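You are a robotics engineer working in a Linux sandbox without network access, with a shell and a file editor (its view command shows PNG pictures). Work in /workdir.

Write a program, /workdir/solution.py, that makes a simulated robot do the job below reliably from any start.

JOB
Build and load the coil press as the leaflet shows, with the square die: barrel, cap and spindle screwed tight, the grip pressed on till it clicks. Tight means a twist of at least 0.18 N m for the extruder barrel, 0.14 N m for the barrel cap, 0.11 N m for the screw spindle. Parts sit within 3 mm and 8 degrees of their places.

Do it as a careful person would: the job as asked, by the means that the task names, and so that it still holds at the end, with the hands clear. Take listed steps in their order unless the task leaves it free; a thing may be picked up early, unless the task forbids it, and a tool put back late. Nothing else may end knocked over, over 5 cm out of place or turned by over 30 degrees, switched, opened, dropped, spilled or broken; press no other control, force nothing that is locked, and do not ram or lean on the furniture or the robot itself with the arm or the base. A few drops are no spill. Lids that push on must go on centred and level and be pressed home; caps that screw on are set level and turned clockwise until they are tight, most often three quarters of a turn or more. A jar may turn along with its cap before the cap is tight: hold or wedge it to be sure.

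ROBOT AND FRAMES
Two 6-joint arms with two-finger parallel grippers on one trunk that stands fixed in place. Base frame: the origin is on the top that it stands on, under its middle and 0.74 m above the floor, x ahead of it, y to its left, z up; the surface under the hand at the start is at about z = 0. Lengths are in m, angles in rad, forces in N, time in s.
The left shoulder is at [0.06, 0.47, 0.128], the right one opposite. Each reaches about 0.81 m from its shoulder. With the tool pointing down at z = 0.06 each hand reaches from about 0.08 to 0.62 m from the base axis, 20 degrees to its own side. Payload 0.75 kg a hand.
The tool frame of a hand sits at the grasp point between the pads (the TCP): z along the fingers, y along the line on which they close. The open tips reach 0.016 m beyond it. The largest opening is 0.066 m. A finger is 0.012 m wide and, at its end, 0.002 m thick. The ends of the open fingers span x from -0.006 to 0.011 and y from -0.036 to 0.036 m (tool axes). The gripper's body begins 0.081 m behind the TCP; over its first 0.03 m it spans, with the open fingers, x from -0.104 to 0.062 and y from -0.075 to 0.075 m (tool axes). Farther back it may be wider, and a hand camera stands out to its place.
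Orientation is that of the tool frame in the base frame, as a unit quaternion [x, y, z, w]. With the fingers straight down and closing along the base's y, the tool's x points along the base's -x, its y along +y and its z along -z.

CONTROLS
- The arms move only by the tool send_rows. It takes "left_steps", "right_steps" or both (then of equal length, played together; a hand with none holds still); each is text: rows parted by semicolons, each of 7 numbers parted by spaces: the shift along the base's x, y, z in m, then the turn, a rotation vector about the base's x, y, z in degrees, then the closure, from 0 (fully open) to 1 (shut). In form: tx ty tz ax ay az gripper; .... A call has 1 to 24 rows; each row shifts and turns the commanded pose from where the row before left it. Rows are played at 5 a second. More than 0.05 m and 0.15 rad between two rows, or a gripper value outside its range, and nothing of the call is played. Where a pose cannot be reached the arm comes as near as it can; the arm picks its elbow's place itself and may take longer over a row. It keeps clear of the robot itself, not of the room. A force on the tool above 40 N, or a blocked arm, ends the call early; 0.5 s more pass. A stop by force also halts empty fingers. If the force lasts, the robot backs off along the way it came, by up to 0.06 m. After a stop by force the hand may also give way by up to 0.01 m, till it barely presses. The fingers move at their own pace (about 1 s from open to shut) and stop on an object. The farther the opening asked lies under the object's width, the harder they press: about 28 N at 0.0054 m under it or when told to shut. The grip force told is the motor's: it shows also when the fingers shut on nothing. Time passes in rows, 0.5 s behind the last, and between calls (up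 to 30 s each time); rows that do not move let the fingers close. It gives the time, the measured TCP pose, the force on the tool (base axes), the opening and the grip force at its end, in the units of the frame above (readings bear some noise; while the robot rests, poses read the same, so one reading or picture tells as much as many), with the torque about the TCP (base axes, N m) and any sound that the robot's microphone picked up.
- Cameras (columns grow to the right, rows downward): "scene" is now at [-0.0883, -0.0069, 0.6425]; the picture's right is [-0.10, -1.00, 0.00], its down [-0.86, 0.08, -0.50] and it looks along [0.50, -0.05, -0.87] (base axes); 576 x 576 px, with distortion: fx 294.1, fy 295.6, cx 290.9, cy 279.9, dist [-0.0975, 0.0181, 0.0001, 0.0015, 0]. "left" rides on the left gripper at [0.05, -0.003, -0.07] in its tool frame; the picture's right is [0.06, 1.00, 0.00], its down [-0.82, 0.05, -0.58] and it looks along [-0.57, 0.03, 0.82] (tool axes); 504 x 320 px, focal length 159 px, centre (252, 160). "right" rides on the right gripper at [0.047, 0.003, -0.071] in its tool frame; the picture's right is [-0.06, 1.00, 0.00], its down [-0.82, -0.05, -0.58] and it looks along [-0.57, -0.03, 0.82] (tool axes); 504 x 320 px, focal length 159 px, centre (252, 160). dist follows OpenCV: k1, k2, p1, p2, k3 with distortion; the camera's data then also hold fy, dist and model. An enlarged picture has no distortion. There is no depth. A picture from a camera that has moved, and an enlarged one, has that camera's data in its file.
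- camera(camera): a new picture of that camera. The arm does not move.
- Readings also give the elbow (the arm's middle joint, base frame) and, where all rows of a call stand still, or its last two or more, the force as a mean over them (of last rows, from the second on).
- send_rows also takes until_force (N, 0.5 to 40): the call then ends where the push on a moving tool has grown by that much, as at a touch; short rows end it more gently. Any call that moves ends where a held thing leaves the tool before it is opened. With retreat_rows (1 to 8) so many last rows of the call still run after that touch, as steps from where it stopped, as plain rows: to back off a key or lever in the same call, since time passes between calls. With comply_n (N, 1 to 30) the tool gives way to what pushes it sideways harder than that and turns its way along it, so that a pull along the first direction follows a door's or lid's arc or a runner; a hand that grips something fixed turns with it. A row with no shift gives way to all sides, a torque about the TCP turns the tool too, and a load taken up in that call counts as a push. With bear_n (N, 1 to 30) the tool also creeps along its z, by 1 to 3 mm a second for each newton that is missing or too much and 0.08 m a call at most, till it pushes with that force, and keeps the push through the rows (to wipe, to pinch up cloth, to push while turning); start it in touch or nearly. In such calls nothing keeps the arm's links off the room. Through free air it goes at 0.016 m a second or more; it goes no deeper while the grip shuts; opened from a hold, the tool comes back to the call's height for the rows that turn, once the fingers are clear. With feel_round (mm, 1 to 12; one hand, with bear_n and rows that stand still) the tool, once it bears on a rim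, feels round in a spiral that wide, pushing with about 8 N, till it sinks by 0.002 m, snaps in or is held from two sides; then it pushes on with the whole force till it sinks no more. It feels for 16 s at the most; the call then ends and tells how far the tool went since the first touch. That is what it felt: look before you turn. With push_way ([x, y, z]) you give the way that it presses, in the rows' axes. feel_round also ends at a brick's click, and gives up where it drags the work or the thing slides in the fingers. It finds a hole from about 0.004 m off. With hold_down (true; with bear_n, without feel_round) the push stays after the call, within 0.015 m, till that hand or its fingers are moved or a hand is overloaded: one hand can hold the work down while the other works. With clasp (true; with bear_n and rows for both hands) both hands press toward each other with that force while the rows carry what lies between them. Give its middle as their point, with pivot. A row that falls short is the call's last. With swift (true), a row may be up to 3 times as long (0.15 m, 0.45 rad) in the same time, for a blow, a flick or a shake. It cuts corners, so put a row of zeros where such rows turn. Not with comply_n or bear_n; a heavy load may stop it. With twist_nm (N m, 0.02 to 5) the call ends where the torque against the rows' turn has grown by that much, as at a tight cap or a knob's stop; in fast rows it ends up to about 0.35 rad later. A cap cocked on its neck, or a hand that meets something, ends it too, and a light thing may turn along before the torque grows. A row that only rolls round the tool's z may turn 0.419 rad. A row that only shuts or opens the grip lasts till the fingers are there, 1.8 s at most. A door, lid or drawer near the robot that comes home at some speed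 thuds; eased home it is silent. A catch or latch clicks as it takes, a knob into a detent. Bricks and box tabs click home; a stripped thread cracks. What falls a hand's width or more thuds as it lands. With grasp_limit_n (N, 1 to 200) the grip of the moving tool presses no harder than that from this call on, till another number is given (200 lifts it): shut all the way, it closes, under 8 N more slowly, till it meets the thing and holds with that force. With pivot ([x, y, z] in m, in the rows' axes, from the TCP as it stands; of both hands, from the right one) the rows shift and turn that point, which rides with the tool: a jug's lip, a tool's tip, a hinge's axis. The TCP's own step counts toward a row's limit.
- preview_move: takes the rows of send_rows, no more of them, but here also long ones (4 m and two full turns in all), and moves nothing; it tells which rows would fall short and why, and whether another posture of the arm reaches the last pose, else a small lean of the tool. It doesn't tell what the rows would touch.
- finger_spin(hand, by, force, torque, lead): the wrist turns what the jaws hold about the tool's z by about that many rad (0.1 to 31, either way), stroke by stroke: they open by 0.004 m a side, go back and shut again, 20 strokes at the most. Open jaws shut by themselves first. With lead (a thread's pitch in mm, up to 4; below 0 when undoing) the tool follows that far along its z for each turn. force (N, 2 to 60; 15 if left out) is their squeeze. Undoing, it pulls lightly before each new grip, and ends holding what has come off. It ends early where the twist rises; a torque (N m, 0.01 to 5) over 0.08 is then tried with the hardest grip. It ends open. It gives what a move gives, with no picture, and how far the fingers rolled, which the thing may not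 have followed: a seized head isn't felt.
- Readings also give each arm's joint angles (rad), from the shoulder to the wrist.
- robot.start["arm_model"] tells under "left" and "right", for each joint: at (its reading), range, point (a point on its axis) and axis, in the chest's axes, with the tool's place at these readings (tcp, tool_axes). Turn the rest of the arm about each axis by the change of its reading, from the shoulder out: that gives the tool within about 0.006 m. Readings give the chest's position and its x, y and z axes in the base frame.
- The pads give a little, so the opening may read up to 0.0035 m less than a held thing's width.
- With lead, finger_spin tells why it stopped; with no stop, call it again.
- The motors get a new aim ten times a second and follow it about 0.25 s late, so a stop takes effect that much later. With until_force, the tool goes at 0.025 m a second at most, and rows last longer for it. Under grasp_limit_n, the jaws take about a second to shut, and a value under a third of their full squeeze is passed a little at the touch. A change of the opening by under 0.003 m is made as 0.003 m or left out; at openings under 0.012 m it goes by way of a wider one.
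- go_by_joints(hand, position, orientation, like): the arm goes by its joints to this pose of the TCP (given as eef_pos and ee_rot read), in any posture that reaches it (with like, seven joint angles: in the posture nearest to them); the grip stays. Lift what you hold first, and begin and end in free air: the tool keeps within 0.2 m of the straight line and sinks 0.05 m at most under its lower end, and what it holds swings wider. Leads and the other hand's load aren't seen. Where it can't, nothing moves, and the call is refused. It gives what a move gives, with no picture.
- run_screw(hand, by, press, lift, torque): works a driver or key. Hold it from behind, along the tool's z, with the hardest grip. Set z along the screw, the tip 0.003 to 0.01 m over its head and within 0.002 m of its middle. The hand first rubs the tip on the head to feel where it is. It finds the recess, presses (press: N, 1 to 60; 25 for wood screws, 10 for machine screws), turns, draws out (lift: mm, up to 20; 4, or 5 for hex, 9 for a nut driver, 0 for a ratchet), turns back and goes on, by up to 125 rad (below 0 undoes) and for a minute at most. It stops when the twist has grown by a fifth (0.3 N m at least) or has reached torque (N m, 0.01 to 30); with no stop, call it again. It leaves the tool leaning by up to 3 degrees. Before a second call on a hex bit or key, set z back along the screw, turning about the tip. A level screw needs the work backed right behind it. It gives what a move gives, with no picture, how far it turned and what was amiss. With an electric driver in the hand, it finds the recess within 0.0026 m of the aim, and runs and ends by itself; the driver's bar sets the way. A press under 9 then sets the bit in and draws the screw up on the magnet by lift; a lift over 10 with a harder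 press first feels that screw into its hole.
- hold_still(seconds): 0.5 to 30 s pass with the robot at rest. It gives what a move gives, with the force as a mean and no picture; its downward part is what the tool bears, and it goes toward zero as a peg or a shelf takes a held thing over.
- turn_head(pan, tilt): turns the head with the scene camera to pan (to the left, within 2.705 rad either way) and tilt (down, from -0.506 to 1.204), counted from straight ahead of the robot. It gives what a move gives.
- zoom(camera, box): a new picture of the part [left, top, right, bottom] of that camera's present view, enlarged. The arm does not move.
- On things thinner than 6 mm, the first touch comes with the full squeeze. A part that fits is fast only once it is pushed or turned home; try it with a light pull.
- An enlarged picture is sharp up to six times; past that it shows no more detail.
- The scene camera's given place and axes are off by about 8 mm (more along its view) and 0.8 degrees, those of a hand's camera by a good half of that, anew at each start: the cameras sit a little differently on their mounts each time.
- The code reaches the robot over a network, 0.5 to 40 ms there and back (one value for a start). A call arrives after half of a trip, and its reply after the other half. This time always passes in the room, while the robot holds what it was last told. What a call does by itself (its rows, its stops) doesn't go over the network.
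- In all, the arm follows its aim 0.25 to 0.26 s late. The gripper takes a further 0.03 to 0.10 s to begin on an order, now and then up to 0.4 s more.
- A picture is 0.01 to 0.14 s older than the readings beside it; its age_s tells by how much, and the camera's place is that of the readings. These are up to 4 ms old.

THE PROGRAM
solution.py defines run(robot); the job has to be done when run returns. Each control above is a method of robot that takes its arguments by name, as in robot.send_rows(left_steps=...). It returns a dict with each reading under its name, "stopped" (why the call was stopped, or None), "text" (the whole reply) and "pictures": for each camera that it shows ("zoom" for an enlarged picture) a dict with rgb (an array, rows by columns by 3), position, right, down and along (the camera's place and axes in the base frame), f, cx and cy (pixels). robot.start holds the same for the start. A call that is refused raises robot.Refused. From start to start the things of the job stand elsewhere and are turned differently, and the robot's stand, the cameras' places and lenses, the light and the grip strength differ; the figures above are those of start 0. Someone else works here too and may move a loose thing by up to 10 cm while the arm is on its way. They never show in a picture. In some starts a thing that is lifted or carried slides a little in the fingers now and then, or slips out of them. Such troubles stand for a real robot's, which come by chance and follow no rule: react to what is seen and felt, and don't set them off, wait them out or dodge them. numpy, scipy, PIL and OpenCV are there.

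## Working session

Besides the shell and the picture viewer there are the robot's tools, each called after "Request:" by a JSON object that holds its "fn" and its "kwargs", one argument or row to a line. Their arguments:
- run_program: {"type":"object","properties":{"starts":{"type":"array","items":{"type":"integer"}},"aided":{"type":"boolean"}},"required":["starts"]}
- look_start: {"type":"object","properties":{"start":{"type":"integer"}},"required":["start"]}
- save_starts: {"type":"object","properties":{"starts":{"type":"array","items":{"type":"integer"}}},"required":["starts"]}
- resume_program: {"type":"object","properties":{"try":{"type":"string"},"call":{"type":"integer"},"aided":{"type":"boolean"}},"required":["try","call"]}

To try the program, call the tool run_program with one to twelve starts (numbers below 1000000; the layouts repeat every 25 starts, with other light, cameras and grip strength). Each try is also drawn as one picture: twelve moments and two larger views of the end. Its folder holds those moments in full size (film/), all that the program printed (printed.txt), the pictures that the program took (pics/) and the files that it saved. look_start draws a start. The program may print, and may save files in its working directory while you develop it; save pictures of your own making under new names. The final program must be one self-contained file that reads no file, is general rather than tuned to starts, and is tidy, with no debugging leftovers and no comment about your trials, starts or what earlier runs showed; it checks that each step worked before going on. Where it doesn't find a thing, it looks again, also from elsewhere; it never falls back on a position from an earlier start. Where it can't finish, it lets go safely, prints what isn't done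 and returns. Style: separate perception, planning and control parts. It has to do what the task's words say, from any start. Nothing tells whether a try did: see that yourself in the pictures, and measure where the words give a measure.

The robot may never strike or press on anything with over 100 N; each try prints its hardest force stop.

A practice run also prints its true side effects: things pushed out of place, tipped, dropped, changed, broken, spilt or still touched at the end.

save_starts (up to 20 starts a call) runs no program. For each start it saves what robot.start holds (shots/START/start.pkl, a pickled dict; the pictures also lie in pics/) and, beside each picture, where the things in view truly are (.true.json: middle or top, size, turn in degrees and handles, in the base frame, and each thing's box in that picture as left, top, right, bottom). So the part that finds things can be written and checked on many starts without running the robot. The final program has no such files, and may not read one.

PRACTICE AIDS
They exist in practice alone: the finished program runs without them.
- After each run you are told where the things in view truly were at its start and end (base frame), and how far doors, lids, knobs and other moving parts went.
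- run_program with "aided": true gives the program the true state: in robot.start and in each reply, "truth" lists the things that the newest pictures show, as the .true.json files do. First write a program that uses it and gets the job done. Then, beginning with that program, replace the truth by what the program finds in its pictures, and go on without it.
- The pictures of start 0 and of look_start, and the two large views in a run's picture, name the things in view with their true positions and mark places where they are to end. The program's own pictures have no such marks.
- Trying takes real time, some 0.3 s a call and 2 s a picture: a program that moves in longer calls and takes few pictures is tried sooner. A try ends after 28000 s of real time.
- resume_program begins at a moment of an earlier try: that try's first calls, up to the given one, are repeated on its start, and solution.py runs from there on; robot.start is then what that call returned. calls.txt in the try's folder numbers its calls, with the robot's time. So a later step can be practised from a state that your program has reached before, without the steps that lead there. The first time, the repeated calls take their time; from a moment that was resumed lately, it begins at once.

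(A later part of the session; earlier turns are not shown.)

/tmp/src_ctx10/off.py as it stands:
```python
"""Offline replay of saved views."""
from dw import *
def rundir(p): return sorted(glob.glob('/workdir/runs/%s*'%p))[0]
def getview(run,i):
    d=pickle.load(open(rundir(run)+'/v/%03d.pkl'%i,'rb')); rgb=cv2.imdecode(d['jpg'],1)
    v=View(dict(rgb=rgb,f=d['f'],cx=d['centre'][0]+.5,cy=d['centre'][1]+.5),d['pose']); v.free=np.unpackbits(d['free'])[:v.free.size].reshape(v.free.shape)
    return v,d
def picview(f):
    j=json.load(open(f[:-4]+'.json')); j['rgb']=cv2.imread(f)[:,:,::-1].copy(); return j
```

```bash
cd /workdir && sed -n 105,277p src/p1_models.py && sed -n 1,205p src/p2_vision.py
```

```text
def stacked(layers, screens=()):
    """One shape out of (shape, height in m) pairs on a common axis, screened by further ones."""
    def gather(name, upward):
        return 1000 * np.concatenate([getattr(shape, name) + height * np.array(upward)
                                      for shape, height in layers])

    return Shape(gather("tubes", (1, 1, 0, 0)), gather("boxes", Z), gather("circles", (1, 0)),
                 gather("ribs", (1, 0)), gather("flanks", (1, 1, 0)), gather("lines", Z),
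                 stacked(screens) if screens else None)


def rectangle(x, y, z):
    corners = [(-x, -y, z), (x, -y, z), (x, y, z), (-x, y, z)]
    return list(zip(corners, corners[1:] + corners[:1]))


def block(x, y, z):
    """An upright box with its origin in the middle of its foot."""
    posts = [((a, b, 0), (a, b, z)) for a in (-x, x) for b in (-y, y)]
    return Shape(boxes=[((-x, -y, 0), (x, y, z))],
                 lines=rectangle(x, y, 0) + rectangle(x, y, z) + posts)


def slug(height, chamfer, bands=()):
    low, high, face = chamfer, height - chamfer, 16 - chamfer
    return Shape(tubes=[(0, height, 0, face), (low, high, 0, 16)], flanks=[(low, high, 16)],
                 circles=[(0, face), (height, face)] + [(z, 16) for z in (low, high, *bands)])


@dataclass(frozen=True)
class Thread:
    pitch: float            # m
    tight: float            # the twist that counts as tight, N m
    squeeze: float          # a grip that slips only well beyond that twist, N

    @property
    def rise(self):
        return self.pitch / (2 * np.pi)

    @property
    def sought(self):
        """The twist at which turning ends, with a margin over the one that counts as tight."""
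        return 1.3 * self.tight


@dataclass(frozen=True, eq=False)
class Part:
    name: str
    colour: str
    shape: Shape
    width: float = 0        # between the fingers when it is held (m, like the next four)
    hold: float = 0         # height of the finger tips on it then
    entry: float = 0        # height over the stand's foot at which its lower end enters
    seat: float = 0         # the same once it is built in
    sink: float = 0         # how far the hand goes down past the entry
    tip: float = 0          # tilt that leads it in; below 0 if it goes over the part beneath
    squeeze: float = 200    # most that the grip may press, N
    thread: Thread = None
    two_way: bool = False   # either end may be the top

    @property
    def height(self):
        return float(self.shape.bounds[1][2])

    @property
    def stands(self):
        """Whether it rests on its end when loose."""
        return self.height < 0.05

    @property
    def lies(self):
        """Whether it can rest on its side."""
        return self.height > 0.6 * self.width > 0.01

    def middle(self, pose):
        return pose.at(self.height / 2)


STAND = Part("stand", "brass", Shape(
    tubes=[(41, 50, 11.8, 35), (50, 64.9, 11.8, 21.5), (64.9, 68, 19.1, 21.6)],
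    boxes=[((-75, -55, 0), (75, 55, 13.5)), ((32, -24.5, 0), (46, 24.5, 49)),
           ((-46, -24.5, 0), (-32, 24.5, 49))],
    circles=[(68, 21.57), (68, 19.13), (64.9, 11.84), (64.9, 19.13), (50, 35), (41, 35),
             (50, 21.4)]))
RING = Part("sealing ring", "red", Shape(
    tubes=[(0, 4.9, 22.3, 28)], circles=[(4.9, 28), (4.9, 22.3), (0, 28), (0, 22.3)]),
    0.0057, 0.0015, 0.068, 0.050, tip=-0.32, squeeze=20, two_way=True)
SQUARE_HOLE = Shape(tubes=[(0, 9, 0, 18.5)], lines=rectangle(6.42, 6.42, 9))
DIE = Part("square die", "brass", Shape(
    tubes=[(0, 9, 0, 18.5)], circles=[(9, 18.5), (0, 18.5)], lines=rectangle(6.42, 6.42, 9)),
    0.037, 0.004, 0.068, 0.065, 0.005, 0.15, two_way=True)
BARREL = Part("extruder barrel", "steel", Shape(
    tubes=[(0, 23, 21.8, 26.8), (19, 95, 16.7, 21)], flanks=[(0, 23, 27.3), (23, 85, 21)],
    circles=[(0, 26.6), (0, 21.8), (23, 26.9), (94.9, 21), (94.9, 16.7)], shiny=True),
    0.042, 0.040, 0.068, 0.0545, 0.01, -0.14, thread=Thread(0.003, 0.18, 18))
RED_PLUG = Part("terracotta clay plug", "clay", slug(24, 2),
                0.032, 0.012, 0.150, 0.074, 0.011, 0.15, two_way=True)
WHITE_PLUG = Part("white clay plug", "white", slug(24, 2),
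                  0.032, 0.012, 0.150, 0.098, 0.011, 0.15, two_way=True)
PISTON = Part("extruder piston", "blue", slug(20, 1.5, (8.3, 11.65)),
              0.032, 0.010, 0.150, 0.122, 0.009, 0.15, two_way=True)
CAP = Part("barrel cap", "brass", Shape(
    tubes=[(0, 22, 6.4, 26.3)], flanks=[(0, 22, 26.7)], circles=[(22, 26.35), (22, 6.4), (0, 26.1)]),
    0.053, 0.0055, 0.150, 0.138, 0.01, -0.14, thread=Thread(0.003, 0.14, 16))
SPINDLE = Part("screw spindle", "steel", Shape(
    tubes=[(0, 4, 0, 2.4), (3.2, 50, 0, 5.2), (50.4, 63.8, 0, 13.3), (50.2, 78, 0, 4.9)],
    circles=[(0, 2.5), (50.8, 13.1), (63.5, 13.1), (77.9, 4.2)],
    flanks=[(4, 48, 5.5), (51, 63, 14.1), (64, 76.5, 5)],
    ribs=[(z + 3.97 * i, radius) for i in range(11) for z, radius in ((3.2, 5.1), (5.1, 5.87))],
    shiny=True),
    0.028, 0.0505, 0.160, 0.142, 0.01, thread=Thread(0.004, 0.11, 26))
GRIP = Part("black hand grip", "black", Shape(
    tubes=[(2, 18, 0, 27.6), (0, 20, 0, 25.9)], circles=[(20.2, 25.75), (0, 26.2)],
    flanks=[(3, 17, 28.5)]), 0.056, 0.0045, 0.220, 0.2035, 0.016, -0.1)
CHARGE = [RED_PLUG, WHITE_PLUG, PISTON]     # these slide down the barrel
ORDER = [RING, DIE, BARREL, *CHARGE, CAP, SPINDLE, GRIP]

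BOARD = Part("ware board", None, block(340, 130, 12))
BLOCK = Part("wooden block", "wood", Shape(
    tubes=[(0, 28, 6, 20)], boxes=[((-20, -20, 0), (20, 20, 28))], circles=[(28, 6.5)],
    lines=1000 * block(20, 20, 28).lines), 0.05)
ROUND_DIE = Part("round die", "steel", Shape(
    tubes=[(0, 9, 0, 18.5)], circles=[(9, 18.5), (0, 18.5), (9, 6.5)]), 0.037)
STRAP_DIE = Part("strap die", "black", Shape(
    tubes=[(0, 9, 0, 18.5)], circles=[(9, 18.5), (0, 18.5)]), 0.037)
BYSTANDERS = [BLOCK, ROUND_DIE, STRAP_DIE]
RAILS = {part: Part("rails", None, block(26, 26, 8)) for part in (RING, DIE)}
LEAFLET = Part("leaflet", None, Shape(
    boxes=[((-215, -100 + i * 16.5, 0), (215, -72 + i * 16.5, 27 + i * 27)) for i in range(10)]))
LEAFLET_EDGES = Shape(
    boxes=[((-210, -96, 0), (210, 96, 0.1))],
    lines=rectangle(210, 96, 3) + [((-210, 57, 264), (210, 57, 264))]
    + [((x, -96, 3), (x, 57, 264)) for x in (-210, 210)])
MAST = Part("camera mast", None, Shape(tubes=[(0, 700, 0, 30), (0, 40, 0, 52)]))

# A finger's cross sections in the tool frame: z, lowest and highest x, and the inner and
# outer y beyond half of the opening.
FINGER = np.array([(16, -1.3, 8.6, 0, 1.8), (8, -4, 10.2, 0.7, 5.3), (-2, -7.5, 12.2, 1.7, 9.7),
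                   (-15, -12, 14.9, 3, 15.3), (-30, -17, 17, 4.4, 28),
                   (-45, -22.5, 19, 5.8, 42), (-60, -28, 21, 7, 42)]) / 1000
PINCH = np.array([0.0036, 0, 0.012])    # midway between the pads
TIPS = np.array([(-0.006, 0, 0.016), (0.011, 0, 0.016)])    # what a finger's end touches with


def finger_points(opening, side):
    return np.array([(x, side * (opening / 2 + y), z) for z, *across in FINGER
                     for x in across[:2] for y in across[2:]])


def finger_outline(opening):
    """The edges of both fingers as the hand's camera sees them."""
    corners = np.array([(8.6, 0.03, 15.97), (-1.26, -0.1, 15.58), (-20.65, 5.38, -40),
                        (8.64, 1.6, 15.97), (14.89, 15.31, -15)]) + 500 * opening * Y
    lines = corners[[(0, 1), (1, 2), (3, 4), (0, 3)],]
    return Shape(boxes=[((0, 0, 0), (0.1, 0.1, 0.1))], lines=[*lines, *lines * [1, -1, 1]])


def ends(part, pose):
    """A part's pose, also seen from its other end if that may be the top."""
    return [pose, pose @ Pose(rot_y(np.pi), part.height * Z)][:1 + part.two_way]


def attitudes(part, middle, count=24):
    """Poses in which a loose part may rest with its middle at a point, lying in so many ways."""
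    axes = []
    if part is not SPINDLE:
        axes += [Z] + [unit(Z + 0.45 * heading(a)) for a in around(8) if part in ORDER]
    if part.lies:
        axes += [unit(heading(a) + rise * Z) for a in around(count)[:count // (1 + part.two_way)]
                 for rise in {BARREL: (-0.08,), SPINDLE: (0, 0.2)}.get(part, (0,))]
    return [Pose(turn_onto(Z, axis) @ rot_z(yaw), middle - axis * part.height / 2)
            for axis in axes for yaw in (around(5) / 4 if len(part.shape.lines) else [0])]


# ======================================================================================
# Perception
# ======================================================================================

# Mean and spread of log(R/G), log(G/B) and log brightness over the picture's median.
COLOURS = {
    "brass": ((0.39, 1.10, 0.0), (0.14, 0.33, 3.0)),
    "red": ((1.05, 0.30, 0.0), (0.22, 0.17, 3.0)),
    "clay": ((0.78, 0.55, 0.0), (0.12, 0.14, 3.0)),
    "blue": ((-0.30, -0.45, 0.0), (0.25, 0.28, 3.0)),
    "green": ((-0.08, 0.28, -0.5), (0.09, 0.13, 0.8)),
    "white": ((0.12, 0.23, 0.45), (0.06, 0.08, 0.45)),
    "steel": ((0.18, 0.27, 0.0), (0.2, 0.22, 3.0)),
    "black": ((0.17, 0.2, -1.4), (0.2, 0.25, 0.45)),
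    "glint": ((0.08, 0.14, -0.3), (0.05, 0.08, 0.55)),      # of the lamp, on a black face
    "wood": ((0.52, 0.68, 0.0), (0.09, 0.14, 3.0)),
}
TABLE_HUE = np.float32([0.21, 0.32])

# How far a fit may stray from its guess: along the frame's axes, and about them.
FREE = np.array([0.02, 0.02, 0.02, 0.2, 0.2, 0.2])
CLOSE = np.array([0.004, 0.004, 0.004, 0.2, 0.2, 0.2])
RESTING = np.array([0.02, 0.02, 0.004, 0.2, 0.2, 0.2])
STANDING = np.array([0.02, 0.02, 0.02, 0.03, 0.03, 0.2])
UPRIGHT = np.array([0.02, 0.02, 0.02, 0.005, 0.005, 0.2])
LEVEL = np.array([0.02, 0.02, 0.02, 0.0015, 0.0015, 0.2])
FLAT = np.array([0.05, 0.05, 0.002, 0.005, 0.005, 0.2])


class View:
    """An undistorted picture and the pose of its camera in the working frame."""

    def __init__(self, picture, pose=None):
        self.rgb = picture["rgb"]
        self.f = picture["f"]
        self.centre = np.array([picture["cx"], picture["cy"]]) - 0.5
        self.pose = pose or camera_pose(picture)
        self.size = np.array(self.rgb.shape[1::-1])
        self.free = np.ones(self.rgb.shape[:2], np.uint8)
        self._maps = {}

    def project(self, points):
        local = (np.asarray(points) - self.pose.p) @ self.pose.R
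        return self.f * local[..., :2] / np.maximum(local[..., 2:], 1e-3) + self.centre

    @property
    def matrix(self):
        return np.array([[self.f, 0, self.centre[0]], [0, self.f, self.centre[1]], [0, 0, 1]])

    def ray(self, pixel):
        return self.pose.R @ np.append((np.asarray(pixel) - self.centre) / self.f, 1)

    def on_level(self, pixel, height):
        ray = self.ray(pixel)
        return self.pose.p + ray * (height - self.pose.p[2]) / ray[2]

    def pixel_size(self, point):
        return float((point - self.pose.p) @ self.pose.axis) / self.f

    def hide(self, points, margin=4):
        """Ignore from now on what lies behind the convex body that the points span."""
        hull = cv2.convexHull(np.clip(self.project(points), -9000, 9000).astype(np.int32))
        cv2.fillConvexPoly(self.free, hull, 0)
        cv2.polylines(self.free, [hull], True, 0, 2 * margin)
        self._maps = {}

    def hide_body(self, shape, pose, margin=4):
        for z0, z1, _, outer in shape.tubes:
            self.hide(pose([outer * heading(a) + z * Z for a in around(16) for z in (z0, z1)]), margin)
        for box in shape.boxes:
            self.hide(pose(list(product(*box.T))), margin)

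    def hide_mask(self, mask, margin=4):
        self.free[cv2.dilate(mask, np.ones((2 * margin + 1,) * 2)) > 0] = 0
        self._maps = {}

    def shows(self, pixels):
        within = ((pixels > 3) & (pixels < self.size - 4)).all(-1)
        x, y = np.clip(np.round(pixels).astype(int), 0, self.size - 1).T
        return within & (self.free[y, x] > 0)

    @cached_property
    def tone(self):
        return cv2.GaussianBlur(np.log(self.rgb.astype(np.float32) + 25), (0, 0), 1.0)

    @cached_property
    def chroma(self):
        level = np.log(cv2.GaussianBlur(self.rgb.astype(np.float32), (0, 0), 1.2) + 4)
        red, green, blue = cv2.split(level)
        light = np.maximum(green - np.percentile(green[::4, ::4], 60), -1.4)
        return np.dstack([red - green, green - blue, light]).astype(np.float32)

    def likeness(self, colour):
        """How well each pixel fits one of the COLOURS, from 0 to 1."""
        if colour not in self._maps:
            mean, spread = np.float32(COLOURS[colour])
            off = (((self.chroma - mean) / spread) ** 2).sum(2)
            self._maps[colour] = 1 / (1 + (off / 3) ** 2)
        return self._maps[colour]

    def oriented_edges(self, shrink, crisp=False):
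        """Edge evidence for eight directions of the normal, in a picture shrunk so often.

        With crisp, soft shading like that of polished metal does not count.
        """
        if (shrink, crisp) not in self._maps:
            small = shrunk(self.tone, shrink)
            if crisp:
                small = small - cv2.GaussianBlur(small, (0, 0), 2.5)
            gx, gy = cv2.Sobel(small, -1, 1, 0) / 8, cv2.Sobel(small, -1, 0, 1) / 8
            xx, yy, xy = (gx * gx).sum(2), (gy * gy).sum(2), (gx * gy).sum(2)
            hidden = shrunk(self.free.astype(np.float32), shrink) < 0.99
            maps = []
            for twice in around(8):
                along = (xx - yy) * np.cos(twice) + 2 * xy * np.sin(twice)
                evidence = np.float32(np.maximum(along, 0) ** 2 / (xx + yy + 0.03 ** 2) ** 2)
                evidence = cv2.blur(cv2.dilate(evidence, np.ones((2, 2))), (2, 2), anchor=(0, 0))
                maps.append(np.where(hidden, np.float32(0.3), evidence))
            self._maps[shrink, crisp] = maps
        return self._maps[shrink, crisp]

    def nearest_edges(self, pixels, normals, spread):
        """For each pixel, the offset along its normal to the best edge, and its strength."""
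        steps = np.arange(-int(2.5 * spread) - 3, int(2.5 * spread) + 4)
        across = normals[:, ::-1] * [1, -1]
        grid = (pixels[:, None, None] + normals[:, None, None] * steps[:, None, None]
                + across[:, None, None] * np.array([-2, 0, 2])[:, None])
        grid = grid.reshape(len(pixels), -1, 2).astype(np.float32)
        tones = cv2.remap(self.tone, grid, None, cv2.INTER_LINEAR, None, cv2.BORDER_REPLICATE)
        tones = tones.reshape(len(pixels), -1, 3, 3).mean(2)
        slope = np.linalg.norm(tones[:, 2:] - tones[:, :-2], axis=2) / 2
        before, here, after = slope[:, :-2], slope[:, 1:-1], slope[:, 2:]
        strength = ((here >= before) & (here > after)) * here ** 2 / (here ** 2 + 0.025 ** 2)
        best = (strength * np.exp(-0.5 * (steps[2:-2] / spread) ** 2)).argmax(1)
        pick = np.arange(len(pixels)), best
        bend = np.minimum(before[pick] - 2 * here[pick] + after[pick], -1e-9)
        offsets = steps[2:-2][best] + np.clip(0.5 * (before[pick] - after[pick]) / bend, -1, 1)
        return offsets, strength[pick] * self.shows(pixels + normals * offsets[:, None])


def camera_pose(picture):
    axes = np.column_stack([picture["right"], picture["down"], picture["along"]])
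    return Pose(Rotation.from_matrix(axes).as_matrix(), picture["position"])


def overhead(views, low, high, grain=0.0008):
    """Views from one place, joined to a view straight down on the table from low to high."""
    eye = views[0].pose.p
    columns, rows = np.round((np.subtract(high, low) / grain)[::-1]).astype(int)
    cy, cx = (np.array(high) - eye[:2]) / grain
    whole = View({"rgb": np.zeros((rows, columns, 3), np.uint8), "f": eye[2] / grain,
                  "cx": cx, "cy": cy}, Pose(np.column_stack([-Y, -X, -Z]), eye))
    whole.free[:] = 0
    for view in sorted(views, key=lambda view: view.f):
        rgb = cv2.GaussianBlur(view.rgb, (0, 0), max(0.4 * view.f / whole.f, 0.3))
        warp = whole.matrix @ whole.pose.R.T @ view.pose.R @ np.linalg.inv(view.matrix)
        inside = cv2.warpPerspective(np.pad(view.free[3:-3, 3:-3], 3), warp, (columns, rows)) > 0
        whole.rgb[inside] = cv2.warpPerspective(rgb, warp, (columns, rows))[inside]
        whole.free[inside] = 1
    whole.chroma[..., :2] += TABLE_HUE - np.median(whole.chroma[whole.free > 0][::9, :2], axis=0)
    return whole


def shrunk(image, times):
    rows, columns = image.shape[0] // times, image.shape[1] // times
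    return cv2.resize(image[:rows * times, :columns * times], (columns, rows),
                      interpolation=cv2.INTER_AREA)


@dataclass
class Sighting:
    pose: Pose
    edges: float = 0.0      # share of the expected edges that the picture bears out
    colour: float = 0.0     # share of the body that has the expected colour
    all_round: float = 0.0  # like edges, but low if one side of the body is hidden or lacking

    @property
    def score(self):
        return self.all_round * (0.3 + 0.7 * self.colour)

    @property
    def sure(self):
        """Whether a sighting from close by can be trusted."""
        return self.score > 0.34 and self.edges + self.score > 0.92


def sectors(pixels, normals):
    """Masks that part edge pixels by their direction from the middle and by the way they run."""
    ways = pixels - (pixels.min(0) + pixels.max(0)) / 2
    along = np.linalg.eigh(np.cov(ways.T))[1][:, 1]
    axes = np.column_stack([along, along[::-1] * [1, -1]])
    ways = ways @ axes / (np.abs(ways @ axes).max(0) + 1e-9)
    sector = np.round(np.arctan2(ways[:, 1], ways[:, 0]) / np.pi * 4) % 8
    sector += 8 * (np.abs(normals @ along) > 0.6)
    return [sector == value for value in np.unique(sector)]


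def all_round(means, masks):
    """A mean of sectors' means that the weakest pull down."""
    weights = [min(mask.sum(), 10) for mask in masks]
    return np.exp(np.average(np.log(np.add(means, 0.15)), axis=0, weights=weights)) - 0.15
```

```bash
cd /workdir && cat src/p5_job.py
```

```text
# ======================================================================================
# Handling
# ======================================================================================

AREA = (-0.045, -0.6), (0.78, 0.6)   # the part of the table that the arms work on


def in_area(point):
    return bool((point[:2] > AREA[0]).all() and (point[:2] < AREA[1]).all())


def leaning(pose, by, about, count=4):
    """The pose, and the pose tipped to several sides about a point."""
    return [pose] + [pose.turned(rot(by * heading(a)), about) for a in around(count)]


def matched(part, pose, seen):
    """A pose of a round part, moved onto a sighting of it without turning it about its axis."""
    seen = max(ends(part, seen), key=lambda end: end.axis @ pose.axis)
    axis = Z if seen.axis[2] > 0.994 else seen.axis
    middle = part.middle(pose)
    pose = pose.turned(turn_onto(pose.axis, axis), middle).shifted(part.middle(seen) - middle)
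    if part is DIE:
        pose = pose @ Pose(rot_z(wrap((pose.inv @ seen).yaw, np.pi / 2)))
    return pose


def distinct(chain, tools, count):
    """The first few of some tool poses that differ clearly from each other."""
    chosen = []
    for tool in tools:
        if len(chosen) < count and all(
                joint_span(chain.inverse(tool), chain.inverse(other)) > 0.5 for other in chosen):
            chosen.append(tool)
    return chosen


class Workshop:
    """Finds, takes and lays down things with either arm, and keeps track of them."""

    def __init__(self, robot):
        self.link = Link(robot)
        self.world = World()
        self.world.places[MAST] = Pose()
        self.arms = [Arm(self.link, "left"), Arm(self.link, "right")]
        self.scene = None
        self.cloths = None
        self.refuted = []       # parts, each with a point where a hand looked for it in vain
        self.last_seen = {}
        self.deeper = 0.0       # correction of a grasp's depth after the fingers have missed

    def planner(self, arm):
        return Planner(self.world, arm)

    def by_nearness(self, point):
        return sorted(self.arms, key=lambda arm: norm(arm.chain.shoulder - point))

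    @property
    def builder(self):
        """The arm that reaches the press best."""
        return self.by_nearness(self.world.places[STAND].p)[0]

    def travel(self, arm, tool):
        for _ in range(3):
            if postures := self.planner(arm).route(arm.chain.inverse(tool)):
                if stopped := arm.travel(postures):
                    raise Trouble(stopped)
                return
            arm.line(self.planner(arm).escape())
        raise Trouble(f"the {arm.hand} arm has no free way")

    def park(self, arm):
        if not arm.parked:
            side = np.sign(arm.chain.shoulder[1])
            self.travel(arm, arm.chain.facing(arm.chain.shoulder + [0.24, 0.12 * side, 0.15]))
            arm.parked = True

    def go(self, arm, tool):
        """Bring the tool to a pose through free air, with the other arm out of the way."""
        self.park(self.arms[arm is self.arms[0]])
        arm.parked = False
        self.travel(arm, tool)

    def set_up(self, pan):
        """Find everything with the head turned so, and tie both arms to what it sees."""
        self.link("turn_head", pan=pan, tilt=1.05)
        self.scene = View(self.link("camera", camera="scene")["pictures"]["scene"])
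        self.find_furniture()
        self.survey()
        for arm in self.by_nearness(self.world.places[STAND].p)[::-1]:
            self.calibrate(arm)

    def photograph(self):
        """Enlarged views of the whole table from the head, with the arms aside."""
        for arm in self.arms:
            self.park(arm)
        xs, ys = (np.linspace(a, b, 2 + int((b - a) / 0.44)) for a, b in zip(*AREA))
        tiles = [np.array([(x, y, 0) for x in xs[i:i + 2] for y in ys[j:j + 2]])
                 for i in range(len(xs) - 1) for j in range(len(ys) - 1)]
        return [take_view(self.link, "scene", self.scene, tile, 0.012) for tile in tiles]

    def find_furniture(self):
        """Find the leaflet and the board, and correct the scene camera's pose by the board."""
        views = self.photograph()
        coarse, fine = overhead(views, *AREA, 0.003), overhead(views, *AREA)
        leaflet = find_leaflet(coarse)
        for table, face in product((coarse, fine), leaflet_faces(leaflet) if leaflet else ()):
            table.hide(face, 3)
        board = find_board(coarse, fine, [*np.mean(AREA, axis=0), 0])
        if board.score < 0.25:
            raise Trouble("the board is not in sight")
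        level = Pose().turned(turn_onto(board.pose.axis, Z), self.scene.pose.p)
        level = level.shifted(-level(board.pose.p)[2] * Z)
        for view in [self.scene, *views]:
            view.pose = level @ view.pose
        self.world.places[BOARD] = level @ board.pose
        if leaflet:
            self.world.places[LEAFLET] = find_leaflet(overhead(views, *AREA, 0.003))

    def survey(self):
        """Find the press, the cloths and all loose parts from the head."""
        world, table = self.world, overhead(self.photograph(), *AREA)
        self.hide_furniture(table)
        stand = find_stand(table, world.press(), world.floor)
        if stand.edges > 0.35 and norm(stand.pose.p - world.places.get(STAND, Pose()).p) > 0.015:
            world.move_press(Pose(rot_z(stand.pose.yaw), [*stand.pose.p[:2], BOARD.height]))
        if STAND not in world.places:
            raise Trouble("the stand is not in sight")
        for part in [STAND, *world.built]:
            table.hide_body(part.shape, world.places[part])
        cloths, corner = find_cloths(table), table.on_level((0, 0), 0)
        world.places.pop(self.cloths, None)
        self.cloths = Part("cloths", None, Heap(cloths[::4, ::4], 4 * table.pixel_size(corner)))
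        world.places[self.cloths] = Pose(rot_z(np.pi), corner)
        table.hide_mask(cloths | find_floor(table))
        loose = [part for part in ORDER + BYSTANDERS if part not in world.built]
        for part, pose in find_parts(table, loose, world.floor, self.refuted).items():
            known = world.places.get(part)
            if not known or norm(part.middle(pose) - part.middle(known)) > 0.015:
                world.places[part] = pose

    def hide_leaflet(self, view):
        if LEAFLET in self.world.places:
            for face in leaflet_faces(self.world.places[LEAFLET]):
                view.hide(face, 6)

    def hide_furniture(self, view):
        self.hide_leaflet(view)
        view.hide([0.056 * heading(a) + back * X for a in around(12) for back in (0, -0.15)])
        for arm in self.arms:
            view.hide([arm.chain.shoulder * [1, 1, 0] + radius * heading(a) + z * Z
                       for a in around(12) for z, radius in ((0, 0.12), (0.2, 0.07))])

    def search(self, part):
        """Look for a lost part: from the head, and then from the hands near where it last was."""
        world = self.world
        self.survey()
        if part in world.places and sum(other is part for other, _ in self.refuted) < 2:
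            return
        last = self.last_seen.get(part, world.places[STAND].p)
        points = [np.array([x, y, 0]) for x in np.arange(0.03, 0.75, 0.17)
                  for y in np.arange(-0.425, 0.43, 0.17)]
        for point in sorted(points, key=lambda point: norm(point - last))[:12]:
            arm = self.by_nearness(point)[0]
            for tool in self.planner(arm).viewpoints(point, (0.2, 0.26))[:1]:
                self.go(arm, tool)
                view = arm.look(point + 0.11 * np.array([X, -X, Y, -Y]))
                self.hide_leaflet(view)
                for other, pose in world.places.items():
                    if other is not part and other in [STAND, *ORDER, *BYSTANDERS]:
                        view.hide_body(other.shape, pose, 1)
                for seen in sorted(scan(view, part, world.floor), key=lambda seen: -seen.score):
                    if seen.sure and in_area(part.middle(seen.pose)):
                        world.places[part] = seen.pose
                        return
        if part not in world.places:
            raise Trouble(f"the {part.name} is nowhere to be seen")

    def sight(self, arm, part, guesses, radius, shape=None, doubt=FREE):
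        """Look for a part, or another shape in its frame, near some guessed poses."""
        colour = None if shape else part.colour
        shape = shape or part.shape
        outline = shape.hull[:32 * len(shape.tubes)]
        view = arm.look(np.vstack([guess(outline) for guess in guesses]), radius + 0.005,
                        arm.part is not part)
        seen = locate(view, shape, colour, guesses, radius, doubt)
        if part is DIE and arm.part is not DIE:     # only its hole tells it from the empty boss
            seen.all_round *= min(judge(view, SQUARE_HOLE, None, seen.pose).edges / 0.65, 1)
        return seen

    def calibrate(self, arm):
        """Find the arm's joint zero errors by the stand, or else by another upright part."""
        for part in (STAND, CAP, RING, DIE, PISTON):
            pose = self.world.places.get(part)
            if pose and pose.axis[2] > 0.99:
                choices = self.planner(arm).viewpoints(pose.at(part.height), (0.08, 0.13, 0.2))
                if len(choices) >= 20 and self.calibrate_by(arm, part, choices):
                    return
        raise Trouble(f"the {arm.hand} hand's views do not agree with each other")

    def calibrate_by(self, arm, part, choices):
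        """Look at a landmark from very different postures; returns whether the views agree."""
        pose, top = self.world.places[part], Pose(p=0.9 * part.height * Z)
        height = self.world.floor(pose.p) + (RAILS[part].height if part in RAILS else 0) + top.p[2]
        place = surveyed = self.scene.on_level(self.scene.project(pose(top.p)), height)
        taken, sightings, misfit = [], [], np.inf
        while len(taken) < 12 and len(sightings) < 7:
            tool = choices[0] if not taken else max(choices, key=lambda tool: min(
                joint_span(arm.chain.inverse(tool), q) for q in taken) - arm.chain.strain(tool)
                - 5 * norm(tool.p - place))
            choices.remove(tool)
            taken.append(arm.chain.inverse(tool))
            self.go(arm, tool)
            doubt = (0.07, 0.035, 0.02)[min(len(sightings), 2)]
            guess = Pose(rot_z(pose.yaw), place - top.p)
            seen = self.sight(arm, part, leaning(guess, 1.5 * doubt, place), doubt)
            if seen.edges > 0.55 and seen.colour > 0.3:
                sightings.append((arm.q - arm.offsets, arm.pose.inv @ seen.pose @ top))
                arm.offsets, place, misfit = fit_offsets(arm.chain, sightings, surveyed)
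        agree = len(sightings) >= 4 and misfit < 2 and norm(surveyed - place) < 0.04
        if agree:
            arm.rebase(surveyed - place)
        else:
            arm.offsets = np.zeros(6)
        return agree

    def find(self, arm, part):
        """Look at a loose part and its neighbours from close by, from elsewhere if need be."""
        places = self.world.places
        middle = part.middle(places[part])
        self.last_seen.setdefault(part, middle)
        arm.open()
        for tool in distinct(arm.chain, self.planner(arm).viewpoints(middle), 2):
            self.go(arm, tool)
            guesses = attitudes(part, middle, 24 if part.stands else 72)
            for doubt in (RESTING, FREE)[part.stands:]:
                if (seen := self.sight(arm, part, guesses, 0.03, doubt=doubt)).sure:
                    break
            if seen.sure and in_area(part.middle(seen.pose)):
                pose = max(ends(part, seen.pose), key=lambda end: end.axis[2])
                if part.stands and 0.8 < pose.axis[2] < 0.994:      # a tilt shows poorly from above
                    guess = pose.turned(turn_onto(pose.axis, Z), part.middle(pose))
                    upright = self.sight(arm, part, [guess], 0.005, doubt=UPRIGHT)
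                    if upright.edges > seen.edges - (0.1 if seen.edges > 0.65 else 0.2):
                        pose = upright.pose
                places[part] = self.world.rested(part, matched(part, pose, pose), arm.eye, 0.002)
                self.last_seen[part] = part.middle(places[part])
                for other in self.world.neighbours(part):
                    seen = self.sight(arm, other, [places[other]], 0.012)
                    if seen.sure:
                        places[other] = self.world.rested(other, seen.pose, arm.eye, 0.002)
                return
        del places[part]
        self.refuted.append((part, middle))
        raise Trouble(f"the {part.name} is not where it was seen")

    def pick(self, arm, part, carry):
        """Take a part up; returns false if from right above it turns out to lie differently."""
        arm.open(carry.opening)
        self.go(arm, (carry.source @ carry.grasp).shifted(HOVER * Z))
        seen = self.sight(arm, part, [carry.source], 0.01, part.shape)
        agrees = norm(part.middle(seen.pose) - part.middle(carry.source)) < 0.005
        if not (seen.sure or agrees and seen.edges > 0.4):
            del self.world.places[part]
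            raise Trouble(f"the {part.name} does not lie as it was seen")
        source = self.world.rested(part, matched(part, carry.source, seen.pose), arm.eye, 0.006)
        self.world.places[part] = source
        if angle_between(source.axis, carry.source.axis) > 0.25:
            return False
        tool = (source @ carry.grasp).shifted(-self.deeper * Z)
        arm.line(tool.shifted(0.003 * Z))
        arm.settle(tool, aside=0.0015, height=0.001 if part is RING else 0.0015, tilt=0.03)
        arm.shut(part.squeeze)
        if not -0.004 < arm.opening - part.width < max(0.1 * part.width, 0.002):
            with_rail = part in RAILS and arm.opening > part.width
            self.deeper = wrap(self.deeper + (-0.0015 if with_rail else 0.0015), 0.0075)
            self.let_go(arm, part)
            raise Trouble(f"the fingers missed the {part.name}")
        self.deeper = 0.0
        arm.part, arm.held = part, arm.pose.inv @ source
        del self.world.places[part]
        self.refuted = [pair for pair in self.refuted if pair[0] is not part]
        if part in RAILS:
            self.world.places.setdefault(RAILS[part], Pose(self.world.places[BOARD].R, source.at(-0.008)))
        arm.line(tool.shifted(HOVER * Z))
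        self.check_load(arm)
        return True

    def check_load(self, arm):
        """Measure how the part sits in the fingers now: it may have slid or slipped out."""
        part, pose = arm.part, arm.load
        self.last_seen[part] = pose.p
        if arm.opening < part.width - 0.0045 and part is not SPINDLE or arm.opening < 0.002:
            arm.open()
            raise Trouble(f"the {part.name} slipped out of the fingers")
        seen = self.sight(arm, part, [pose], 0.004, part.shape)
        if seen.edges < (0.5 if part is SPINDLE else 0.6):
            pivoted = [pose.turned(rot(angle * arm.pose.R[:, 1]), arm.pose(PINCH))
                       for angle in np.arange(-0.75, 0.76, 0.15)]
            other = self.sight(arm, part, pivoted, 0.015, part.shape)
            seen = other if other.score > seen.score + 0.06 else seen
        if seen.edges > 0.45:
            arm.held = arm.pose.inv @ seen.pose @ Pose(rot_z(
                0 if part is DIE else (seen.pose.inv @ pose).yaw))

    def let_go(self, arm, part):
        """Open the fingers and draw the hand up, clear of the part."""
        arm.open(approach_width(part, 0.014))
        arm.line(arm.pose.shifted(0.035 * Z - 0.01 * arm.pose.axis))

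    def lay_down(self, arm, carry):
        part, tool = arm.part, carry.target @ carry.grasp
        self.go(arm, tool.shifted(HOVER * Z))
        self.check_load(arm)
        if self.planner(arm).has_room(part, (level := arm.carrying(carry.target, tool)).shifted(0.004 * Z)):
            tool = level
        above = (tool @ arm.held)(part.shape.hull)[:, 2].min() - self.world.floor(carry.target.p)
        arm.line(tool.shifted((0.006 - above) * Z))
        arm.line(tool.shifted((-0.002 - above) * Z), 0.002)
        self.world.places[part] = arm.load
        self.let_go(arm, part)

    def put_aside(self, arm):
        """Lay what an arm holds on the board: ready for a new grasp, or else just as it is held."""
        carry = ferrying(self.world, arm.part, arm, self.builder)
        if carry.cost == np.inf:
            carry = self.planner(arm).unloading()
        self.lay_down(arm, carry)

    def choose(self, arm, part, easy):
        """The best way for an arm to carry a loose part, and whether that leads to the press."""
        direct = self.planner(arm).delivery(part, self.world.places[part])
        if direct.cost > easy:
            staged = ferrying(self.world, part, arm, self.builder, direct.cost + 0.5)
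            if staged.cost < np.inf:
                return staged, False
        return direct, True

    def take(self, part, easy):
        """Take a loose part in a grasp that brings it to the press, or lay it where that can be done.

        A way to the press that costs no more than easy is taken at once.
        """
        source = self.world.places[part]
        costs = {arm: self.planner(arm).delivery(part, source).cost for arm in self.arms}
        arms = [arm for arm in self.by_nearness(source.p)
                if self.planner(arm).viewpoints(part.middle(source))]
        for arm in sorted(arms, key=lambda arm: min(costs[arm], easy)):
            self.find(arm, part)
            for _ in range(2):
                carry, direct = self.choose(arm, part, easy)
                if carry.cost == np.inf:
                    break
                if self.pick(arm, part, carry):
                    return None if direct else self.lay_down(arm, carry)
        self.cloths.shape.give += 0.008
        if not arms:
            self.refuted.append((part, part.middle(self.world.places.pop(part))))
        raise Trouble(f"no hand can take the {part.name} as it lies")

    def fetch(self, part):
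        """Returns the arm that then holds the part, ready for the press."""
        for moves in range(5):
            for arm in self.arms:
                if arm.part is part:
                    return arm
            if part not in self.world.places:
                self.search(part)
            self.take(part, 2.1 + 0.6 * moves ** 2)
        raise Trouble(f"no grasp of the {part.name} reaches the press")
```

```bash
cd /workdir && cat src/p6_build.py; cat exp/q10.py
```

```text
# ======================================================================================
# The job
# ======================================================================================

TRIMS = np.array([(0, 0), (2, 0), (-2, 0), (0, 1.3), (0, -1.3)]) / 1000    # ahead and aside


class Job:
    """Builds the press on its stand, one part after the other."""

    def __init__(self, shop):
        self.shop, self.world = shop, shop.world
        self.surveyor = None    # the arm that measured the press last

    @property
    def stand(self):
        return self.world.places[STAND]

    def build(self):
        for part in ORDER:
            self.install(part)
            self.world.built.append(part)
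            self.world.move_press(self.stand)
            print(f"The {part.name} is in place.")

    def install(self, part):
        """Bring a part to its seat, taking up the work again wherever a trouble has left it."""
        on_press = False
        for _ in range(15):
            try:
                pose = None
                if not on_press:
                    pose = self.deliver(self.shop.fetch(part), part)
                    on_press = True
                if self.complete(part, pose):
                    return
                on_press = False
            except Trouble as trouble:
                print(f"Trouble: {trouble}.")
                on_press = on_press or self.recover(part)
        raise Trouble(f"the {part.name} could not be built in")

    def recover(self, part):
        """After a trouble on the way; returns whether the part may have come down on the press."""
        for arm in self.shop.arms:
            try:
                if arm.part:
                    self.shop.check_load(arm)
            except Trouble as trouble:
                print(f"Trouble: {trouble}.")
        lost = part not in self.world.places and not any(arm.part for arm in self.shop.arms)
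        return lost and norm((self.shop.last_seen.get(part, Z) - self.stand.p)[:2]) < 0.04

    def measure_press(self, arm, level, radius):
        """Correct the press's place at a level over its foot; returns whether it was seen."""
        seen = self.shop.sight(arm, STAND, [self.stand], radius, self.world.press(), STANDING)
        if seen.edges > 0.45:
            self.world.move_press(Pose(self.stand.R, seen.pose.at(level) - level * Z))
            self.surveyor = arm
        return seen.edges > 0.45

    def find_press(self, arm, tool, level):
        """Measure the press afresh from near a tool pose, past what the hand holds."""
        vantages = self.shop.planner(arm).vantages(tool, self.world.press(), self.stand,
                                                   self.stand.at(level - 0.012)[2])
        for radius, vantage in zip((0.012, 0.03), vantages[::3]):
            self.shop.go(arm, vantage)
            if self.measure_press(arm, level, radius):
                return
        self.shop.put_aside(arm)
        self.shop.survey()
        raise Trouble("the press was not where it had stood")

    def inspect(self, arm, part, guesses, radius, doubt=CLOSE):
        """A sighting of a part on the press, its pose given in the stand's frame."""
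        height = self.stand.inv(guesses[0].p)[2]
        below = [(other.shape, other.seat - height) for other in [STAND, *self.world.built]]
        seen = self.shop.sight(arm, part, guesses, radius, stacked([(part.shape, 0)], below), doubt)
        pose = max(ends(part, seen.pose), key=lambda end: end.axis[2])
        return replace(seen, pose=self.stand.inv @ pose)

    def line_up(self, arm, part):
        """Hold the part just over the press; returns the tool pose at which it enters."""
        planner = self.shop.planner(arm)
        way = arm.held.inv
        cost, target = planner.setting(part, way, planner.entries(part, way))
        if cost == np.inf:
            self.shop.put_aside(arm)
            raise Trouble(f"the {part.name} sat awry in the fingers")
        self.find_press(arm, target @ way, part.entry)
        target = Pose(target.R, self.stand.at(part.entry))
        self.shop.go(arm, (target @ way).shifted(0.02 * Z))
        self.shop.check_load(arm)
        return arm.carrying(target, target @ way)

    def hook_on(self, arm, level, trim):
        """Hang the ring's far side over the boss, draw it taut, then lower the held side.

        It is drawn by the waist alone, which gives most and leaves the hand's height as it is.
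        """
        foot, bore, waist = level(arm.held.p), 2 * RING.shape.tubes[0, 2], arm.chain.shoulder
        swept = np.cross(Z, foot - waist)
        sense = np.sign(swept @ (level(PINCH) - foot))
        ahead = sense * unit(swept)
        aside, far = np.cross(Z, ahead), foot - bore / 2 * ahead
        hook = level.inv(far)

        def ring(tip, pull, depth):
            return level.turned(rot(tip * aside), far).shifted(
                (pull + trim[1]) * ahead + 0.6 * trim[0] * aside - depth * Z)

        arm.line(ring(RING.tip, -0.0035, -0.006), 0.006)
        arm.settle(ring(RING.tip, -0.0035, -0.002), hook, 0.0008, 0.002, 0.03, tries=5)
        arm.settle(ring(RING.tip, -0.0035, 0.004), hook, 0.001, 0.0012, 0.04, tries=5)
        arm.line(arm.pose.turned(rot_z(sense * 0.0085 / norm(swept)), waist), 0.002, force=0 * Z)
        for share, pull in ((0.5, 0.004), (1, 0.003)):
            depth = max(far[2] - arm.pose(hook)[2], 0.0035)
            tip = RING.tip + share * (-min((depth + 0.0005) / bore, 0.13) - RING.tip)
            arm.line(ring(tip, pull, min(depth, 0.005)), 0.003, force=0 * Z)
        sunk = far[2] + 0.0015 - arm.pose(TIPS)[:, 2].min()
        if sunk > 0:        # the inner finger must not be wedged beside the boss as it opens
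            arm.settle(arm.pose.shifted((sunk + 0.0005) * Z), PINCH, 0.001, 0.0008, 0.04, tries=3)

    def lead_in(self, arm, part, level, trim):
        """Dip the part's low edge in, slide it on until that touches, then set it level.

        Returns the angle by which it was then turned into its thread.
        """
        turn = self.shop.planner(arm).first_turn(part, level)[1] if part.thread else 0
        foot, ahead = level(arm.held.p), heading(bearing(level))
        if arm.chain.strain(level.turned(rot(part.tip * np.cross(Z, ahead)), foot)) == np.inf:
            ahead = -ahead
        aside = np.cross(Z, ahead)
        shift, slide = trim[0] * ahead + trim[1] * aside, 0.0025 * abs(np.sign(part.tip)) * ahead
        tilted = level.turned(rot(part.tip * aside), foot).shifted(shift)
        over, push = tilted.shifted(0.01 * Z - slide), -2.5 * Z
        arm.line(over, 0.006)
        arm.settle(over, arm.held.p, 0.0008, 0.003, 0.03, tries=6)
        arm.line(tilted.shifted(-slide), 0.002, force=push)
        arm.line(tilted.shifted(-0.001 * Z + slide), 0.001, force=push)
        down = level.shifted(shift + 0.4 * slide - part.sink * Z)
        arm.line(down, 0.003, force=push / 2)
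        if part.thread:
            arm.swing(down.shifted(-0.4 * slide), self.stand.p, -turn, force=push / 2)
        return turn

    def deliver(self, arm, part):
        """Bring the held part into the press and let go; returns its pose in the stand's frame."""
        for trim in TRIMS:
            level, turn = self.line_up(arm, part), 0
            if part is RING:
                self.hook_on(arm, level, trim)
            else:
                turn = self.lead_in(arm, part, level, trim)
            seen = self.inspect(arm, part, [arm.load], 0.004)
            pose = seen.pose if seen.edges > 0.5 else self.stand.inv @ arm.load
            if is_hooked(pose) if part is RING else has_entered(part, pose):
                if part is GRIP and not arm.bear_down():
                    break
                self.world.places[part] = self.stand @ pose
                self.shop.let_go(arm, part)
                return pose
            print(f"The {part.name} stayed on the rim.")
            if turn:
                arm.swing(arm.pose, self.stand.p, turn, force=Z)
            arm.line(arm.pose.shifted(0.025 * Z), 0.005)
            self.shop.check_load(arm)
        arm.line(arm.pose.shifted(0.03 * Z), 0.005)
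        self.shop.put_aside(arm)
        raise Trouble(f"the {part.name} would not go in")

    def complete(self, part, delivered):
        """Tighten and check a part that was left on the press; false if it has to be taken anew.

        delivered is its pose when it was let go, if it was let go on purpose.
        """
        arm, pose = self.shop.builder, delivered
        arm.open()
        if not (delivered and part.thread and arm is self.surveyor):
            pose = self.examine(arm, part, 0.4 if delivered and part is not RING else 0.55)
        if pose and part.thread and has_entered(part, pose):
            pose = self.screw(arm, part, pose.p[2])
        if pose and is_seated(part, pose) and (delivered or part is not GRIP):
            return True
        print(f"The {part.name} is not in its seat.")
        self.world.places.pop(part, None)
        if pose:
            self.world.places[part] = self.stand @ pose
        return False

    def examine(self, arm, part, enough):
        """The pose of a part in or on the press in the stand's frame, or None if it is not there.

        A sighting at its seat that scores enough ends the search; any other has to be clearer.
        """
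        planner, middle = self.shop.planner(arm), self.stand.at(part.seat + part.height / 2)
        if part in CHARGE:
            tools = planner.overviews(self.stand.at(part.entry))
        else:
            tools = planner.viewpoints(middle, (0.06, 0.1), 0.7 * (part is DIE))
        heights = np.arange(part.seat, part.entry, 0.004) if part.thread or part is RING else [part.seat]
        doubtful = Sighting(None)
        for tool in distinct(arm.chain, tools, 2):
            self.shop.go(arm, tool)
            if arm is not self.surveyor:
                self.measure_press(arm, part.entry, 0.012)
            within = self.inspect(arm, part, [Pose(self.stand.R, self.stand.at(height))
                                              for height in heights], 0.003)
            if within.score > enough and (part.thread or is_seated(part, within.pose)):
                return within.pose
            above = self.stand.at(part.entry + part.height / 3)
            upon = self.inspect(arm, part, attitudes(part, above), 0.03, FREE)
            seen = max(within, upon, key=lambda seen: seen.score)
            if seen.score > 0.6:
                return seen.pose
            if seen.score > doubtful.score and (seen.score > 0.45 if seen is within else seen.sure):
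                doubtful = seen
        return doubtful.pose

    def screw(self, arm, part, height):
        """Screw a part tight, or else out again if it sticks; returns its pose on the stand."""
        self.world.places[part] = Pose(p=self.stand.at(height))
        lean, first, angle = self.shop.planner(arm).stroke(part, self.world.places[part])
        way = grasp(part, first, lean)
        self.shop.go(arm, way.shifted(self.stand.at(height + part.height - part.hold + 0.02)))
        arm.line(way.shifted(self.stand.at(height)))
        pose, tight = self.tighten(arm, part, way, angle, self.gauge(arm, part, height))
        if not tight:
            print(f"The {part.name} sticks in its thread and is turned out again.")
            top, lead = part.entry - 0.005, part.thread.rise * angle
            for height in np.arange(pose.p[2], top + part.thread.pitch, lead):
                start = grasp(part, first - angle, lean).shifted(self.stand.at(min(height, top)))
                self.stroke(arm, part, start, -angle, 3)
            pose = self.gauge(arm, part, top)
        self.shop.let_go(arm, part)
        return pose

    def tighten(self, arm, part, way, angle, pose):
        """Turn a part down stroke by stroke; returns its pose on the stand and whether it is tight."""
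        lead, stalls = part.thread.rise * angle, 0
        for _ in range(20):
            height, stops = pose.p[2], []
            count = max(1 + int(0.001 / lead), min(int((height - part.seat) / lead), 4))
            while len(stops) < count and sum(stops[-2:]) < 2:
                start = way.shifted(self.stand.at(max(height - len(stops) * lead, part.seat)))
                stops.append(self.stroke(arm, part, start, angle, stalls))
            pose = self.gauge(arm, part, max(height - count * lead, part.seat))
            stalls = stalls + 1 if height - pose.p[2] < 0.4 * len(stops) * lead else 0
            if is_seated(part, pose) and (sum(stops[-2:]) == 2 or stalls + any(stops) > 1):
                print(f"The {part.name} is down and turns no more",
                      f"under a twist of {part.thread.sought:.2f} N m." if any(stops) else
                      "before the fingers slip.")
                return pose, True
            if stalls == 3:
                break
        return pose, False

    def stroke(self, arm, part, start, angle, vigour):
        """Grip, turn clockwise, open and swing back; returns whether a rising twist ended the turn."""
        axis, thread = self.stand.p, part.thread
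        arm.settle(start, aside=0.002, height=0.0025, tilt=0.05, tries=3)
        arm.shut(thread.squeeze * 1.15 ** vigour)
        options = {"force": -(3 + vigour) * Z, "twist_nm": thread.sought} if angle > 0 else {"force": Z}
        stopped = arm.swing(start, axis, -angle, thread.rise * angle, **options)
        done = wrap(bearing(start) - bearing(arm.pose))
        arm.open(approach_width(part, 0.014))
        arm.swing(start.turned(rot_z(-done), axis).shifted(-thread.rise * done * Z), axis, done)
        return "torque grew" in (stopped or "")

    def gauge(self, arm, part, height):
        """Measure a screwed part between the open fingers, and keep the press's place up to date."""
        seen = self.inspect(arm, part, [Pose(p=self.stand.at(height + more))
                                        for more in (0, 0.002, -0.002)], 0.004)
        if seen.edges < 0.4:
            self.shop.let_go(arm, part)
            raise Trouble(f"the {part.name} is out of sight")
        drift = 0.6 * seen.pose.at(part.hold) * [1, 1, 0]
        self.world.move_press(self.stand @ Pose(p=drift))
        self.world.places[part] = Pose(p=self.stand.at(seen.pose.p[2]))
        return seen.pose.shifted(-drift)


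def has_entered(part, pose):
    """Whether a part's whole foot, posed in the stand's frame, is past the rim that takes it."""
    radius = 0.005 if part in (SPINDLE, GRIP) else part.shape.bounds[1][0]
    highest = pose.p[2] + 0.5 * radius * np.sin(angle_between(pose.axis, Z))
    if part is DIE and abs(wrap(pose.yaw, np.pi / 2)) > np.radians(5):
        return False
    if part is DIE and norm(pose.p[:2]) < 0.001:    # centred, it drops in once it is let go
        highest -= 0.0015
    depth = 0.006 if part in CHARGE else 0.0005 if part is DIE else 0.0015
    return highest < part.entry - depth and norm(pose.p[:2]) < 0.008


def is_hooked(pose):
    """Whether the held ring, posed in the stand's frame, hangs round the boss with its far side."""
    lowest = pose.p[2] - 0.023 * np.sin(angle_between(pose.axis, Z))
    return lowest < RING.entry - 0.001 and norm(pose.p[:2]) < 0.003


def is_seated(part, pose):
    """Whether a pose in the stand's frame is the part's place; the barrel pushes the ring home."""
    if part is RING:
        return pose.p[2] + 0.022 * np.sin(angle_between(pose.axis, Z)) < part.entry - 0.0015
    if part in (RED_PLUG, WHITE_PLUG):
        return pose.p[2] < part.entry - part.height
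    square = part is not DIE or abs(wrap(pose.yaw, np.pi / 2)) < np.radians(8)
    return (square and abs(pose.p[2] - part.seat) < {DIE: 0.0017, GRIP: 0.01}.get(part, 0.0035)
            and norm(pose.p[:2]) < 0.005 and angle_between(pose.axis, Z) < np.radians(6))


def retreat(shop):
    """Put down whatever is still held and take both hands out of the way."""
    for step, arm in product((shop.put_aside, shop.park), shop.arms):
        try:
            if arm.part or step == shop.park:
                step(arm)
        except Trouble as trouble:
            print(f"Trouble: {trouble}.")


def run(robot):
    shop = Workshop(robot)
    try:
        for pan in (0, 0.15, -0.15):
            try:
                shop.set_up(pan)
                break
            except Trouble as trouble:
                print(f"Trouble: {trouble}.")
        else:
            raise Trouble("the work place could not be made out")
        Job(shop).build()
        print("The coil press is built and loaded.")
    except Trouble as trouble:
        missing = ", ".join(part.name for part in ORDER if part not in shop.world.built)
        print(f"Stopped: {trouble}. Not built in: {missing}.")
    retreat(shop)
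import sys; sys.path.insert(0,'/workdir/src')
from off import *
part=SPINDLE; ims=[]
for run,i in (('054_start212',86),('054_start212',87),('054_start221',85),('054_start221',87),('054_start180',112)):
    v,D=getview(run,i); r=D['result']; res=[]
    for dz in np.arange(-.012,.0121,.002):
        g=r.pose.shifted(dz*r.pose.axis); s=judge(v,part.shape,None,fit_edges(v,part.shape,g,np.geomspace(2.5,1.3,5),g,D['doubt'] if D['doubt'] is not None else FREE)); res.append(s)
    print(run,i,D['radius'],'%.2f'%(1000*v.pixel_size(r.pose.p)),' '.join('%.0f:%.0f/%.0f'%(1000*(part.middle(s.pose)-part.middle(r.pose))@r.pose.axis,100*s.score,100*s.edges) for s in res))
    b=max(res,key=lambda s:s.score+s.edges)
    ims+=[crop(v,part.shape,r.pose,300,'%d as found'%i),crop(v,part.shape,b.pose,300,'best sum')]
mont(ims[::2]+ims[1::2],5)
```

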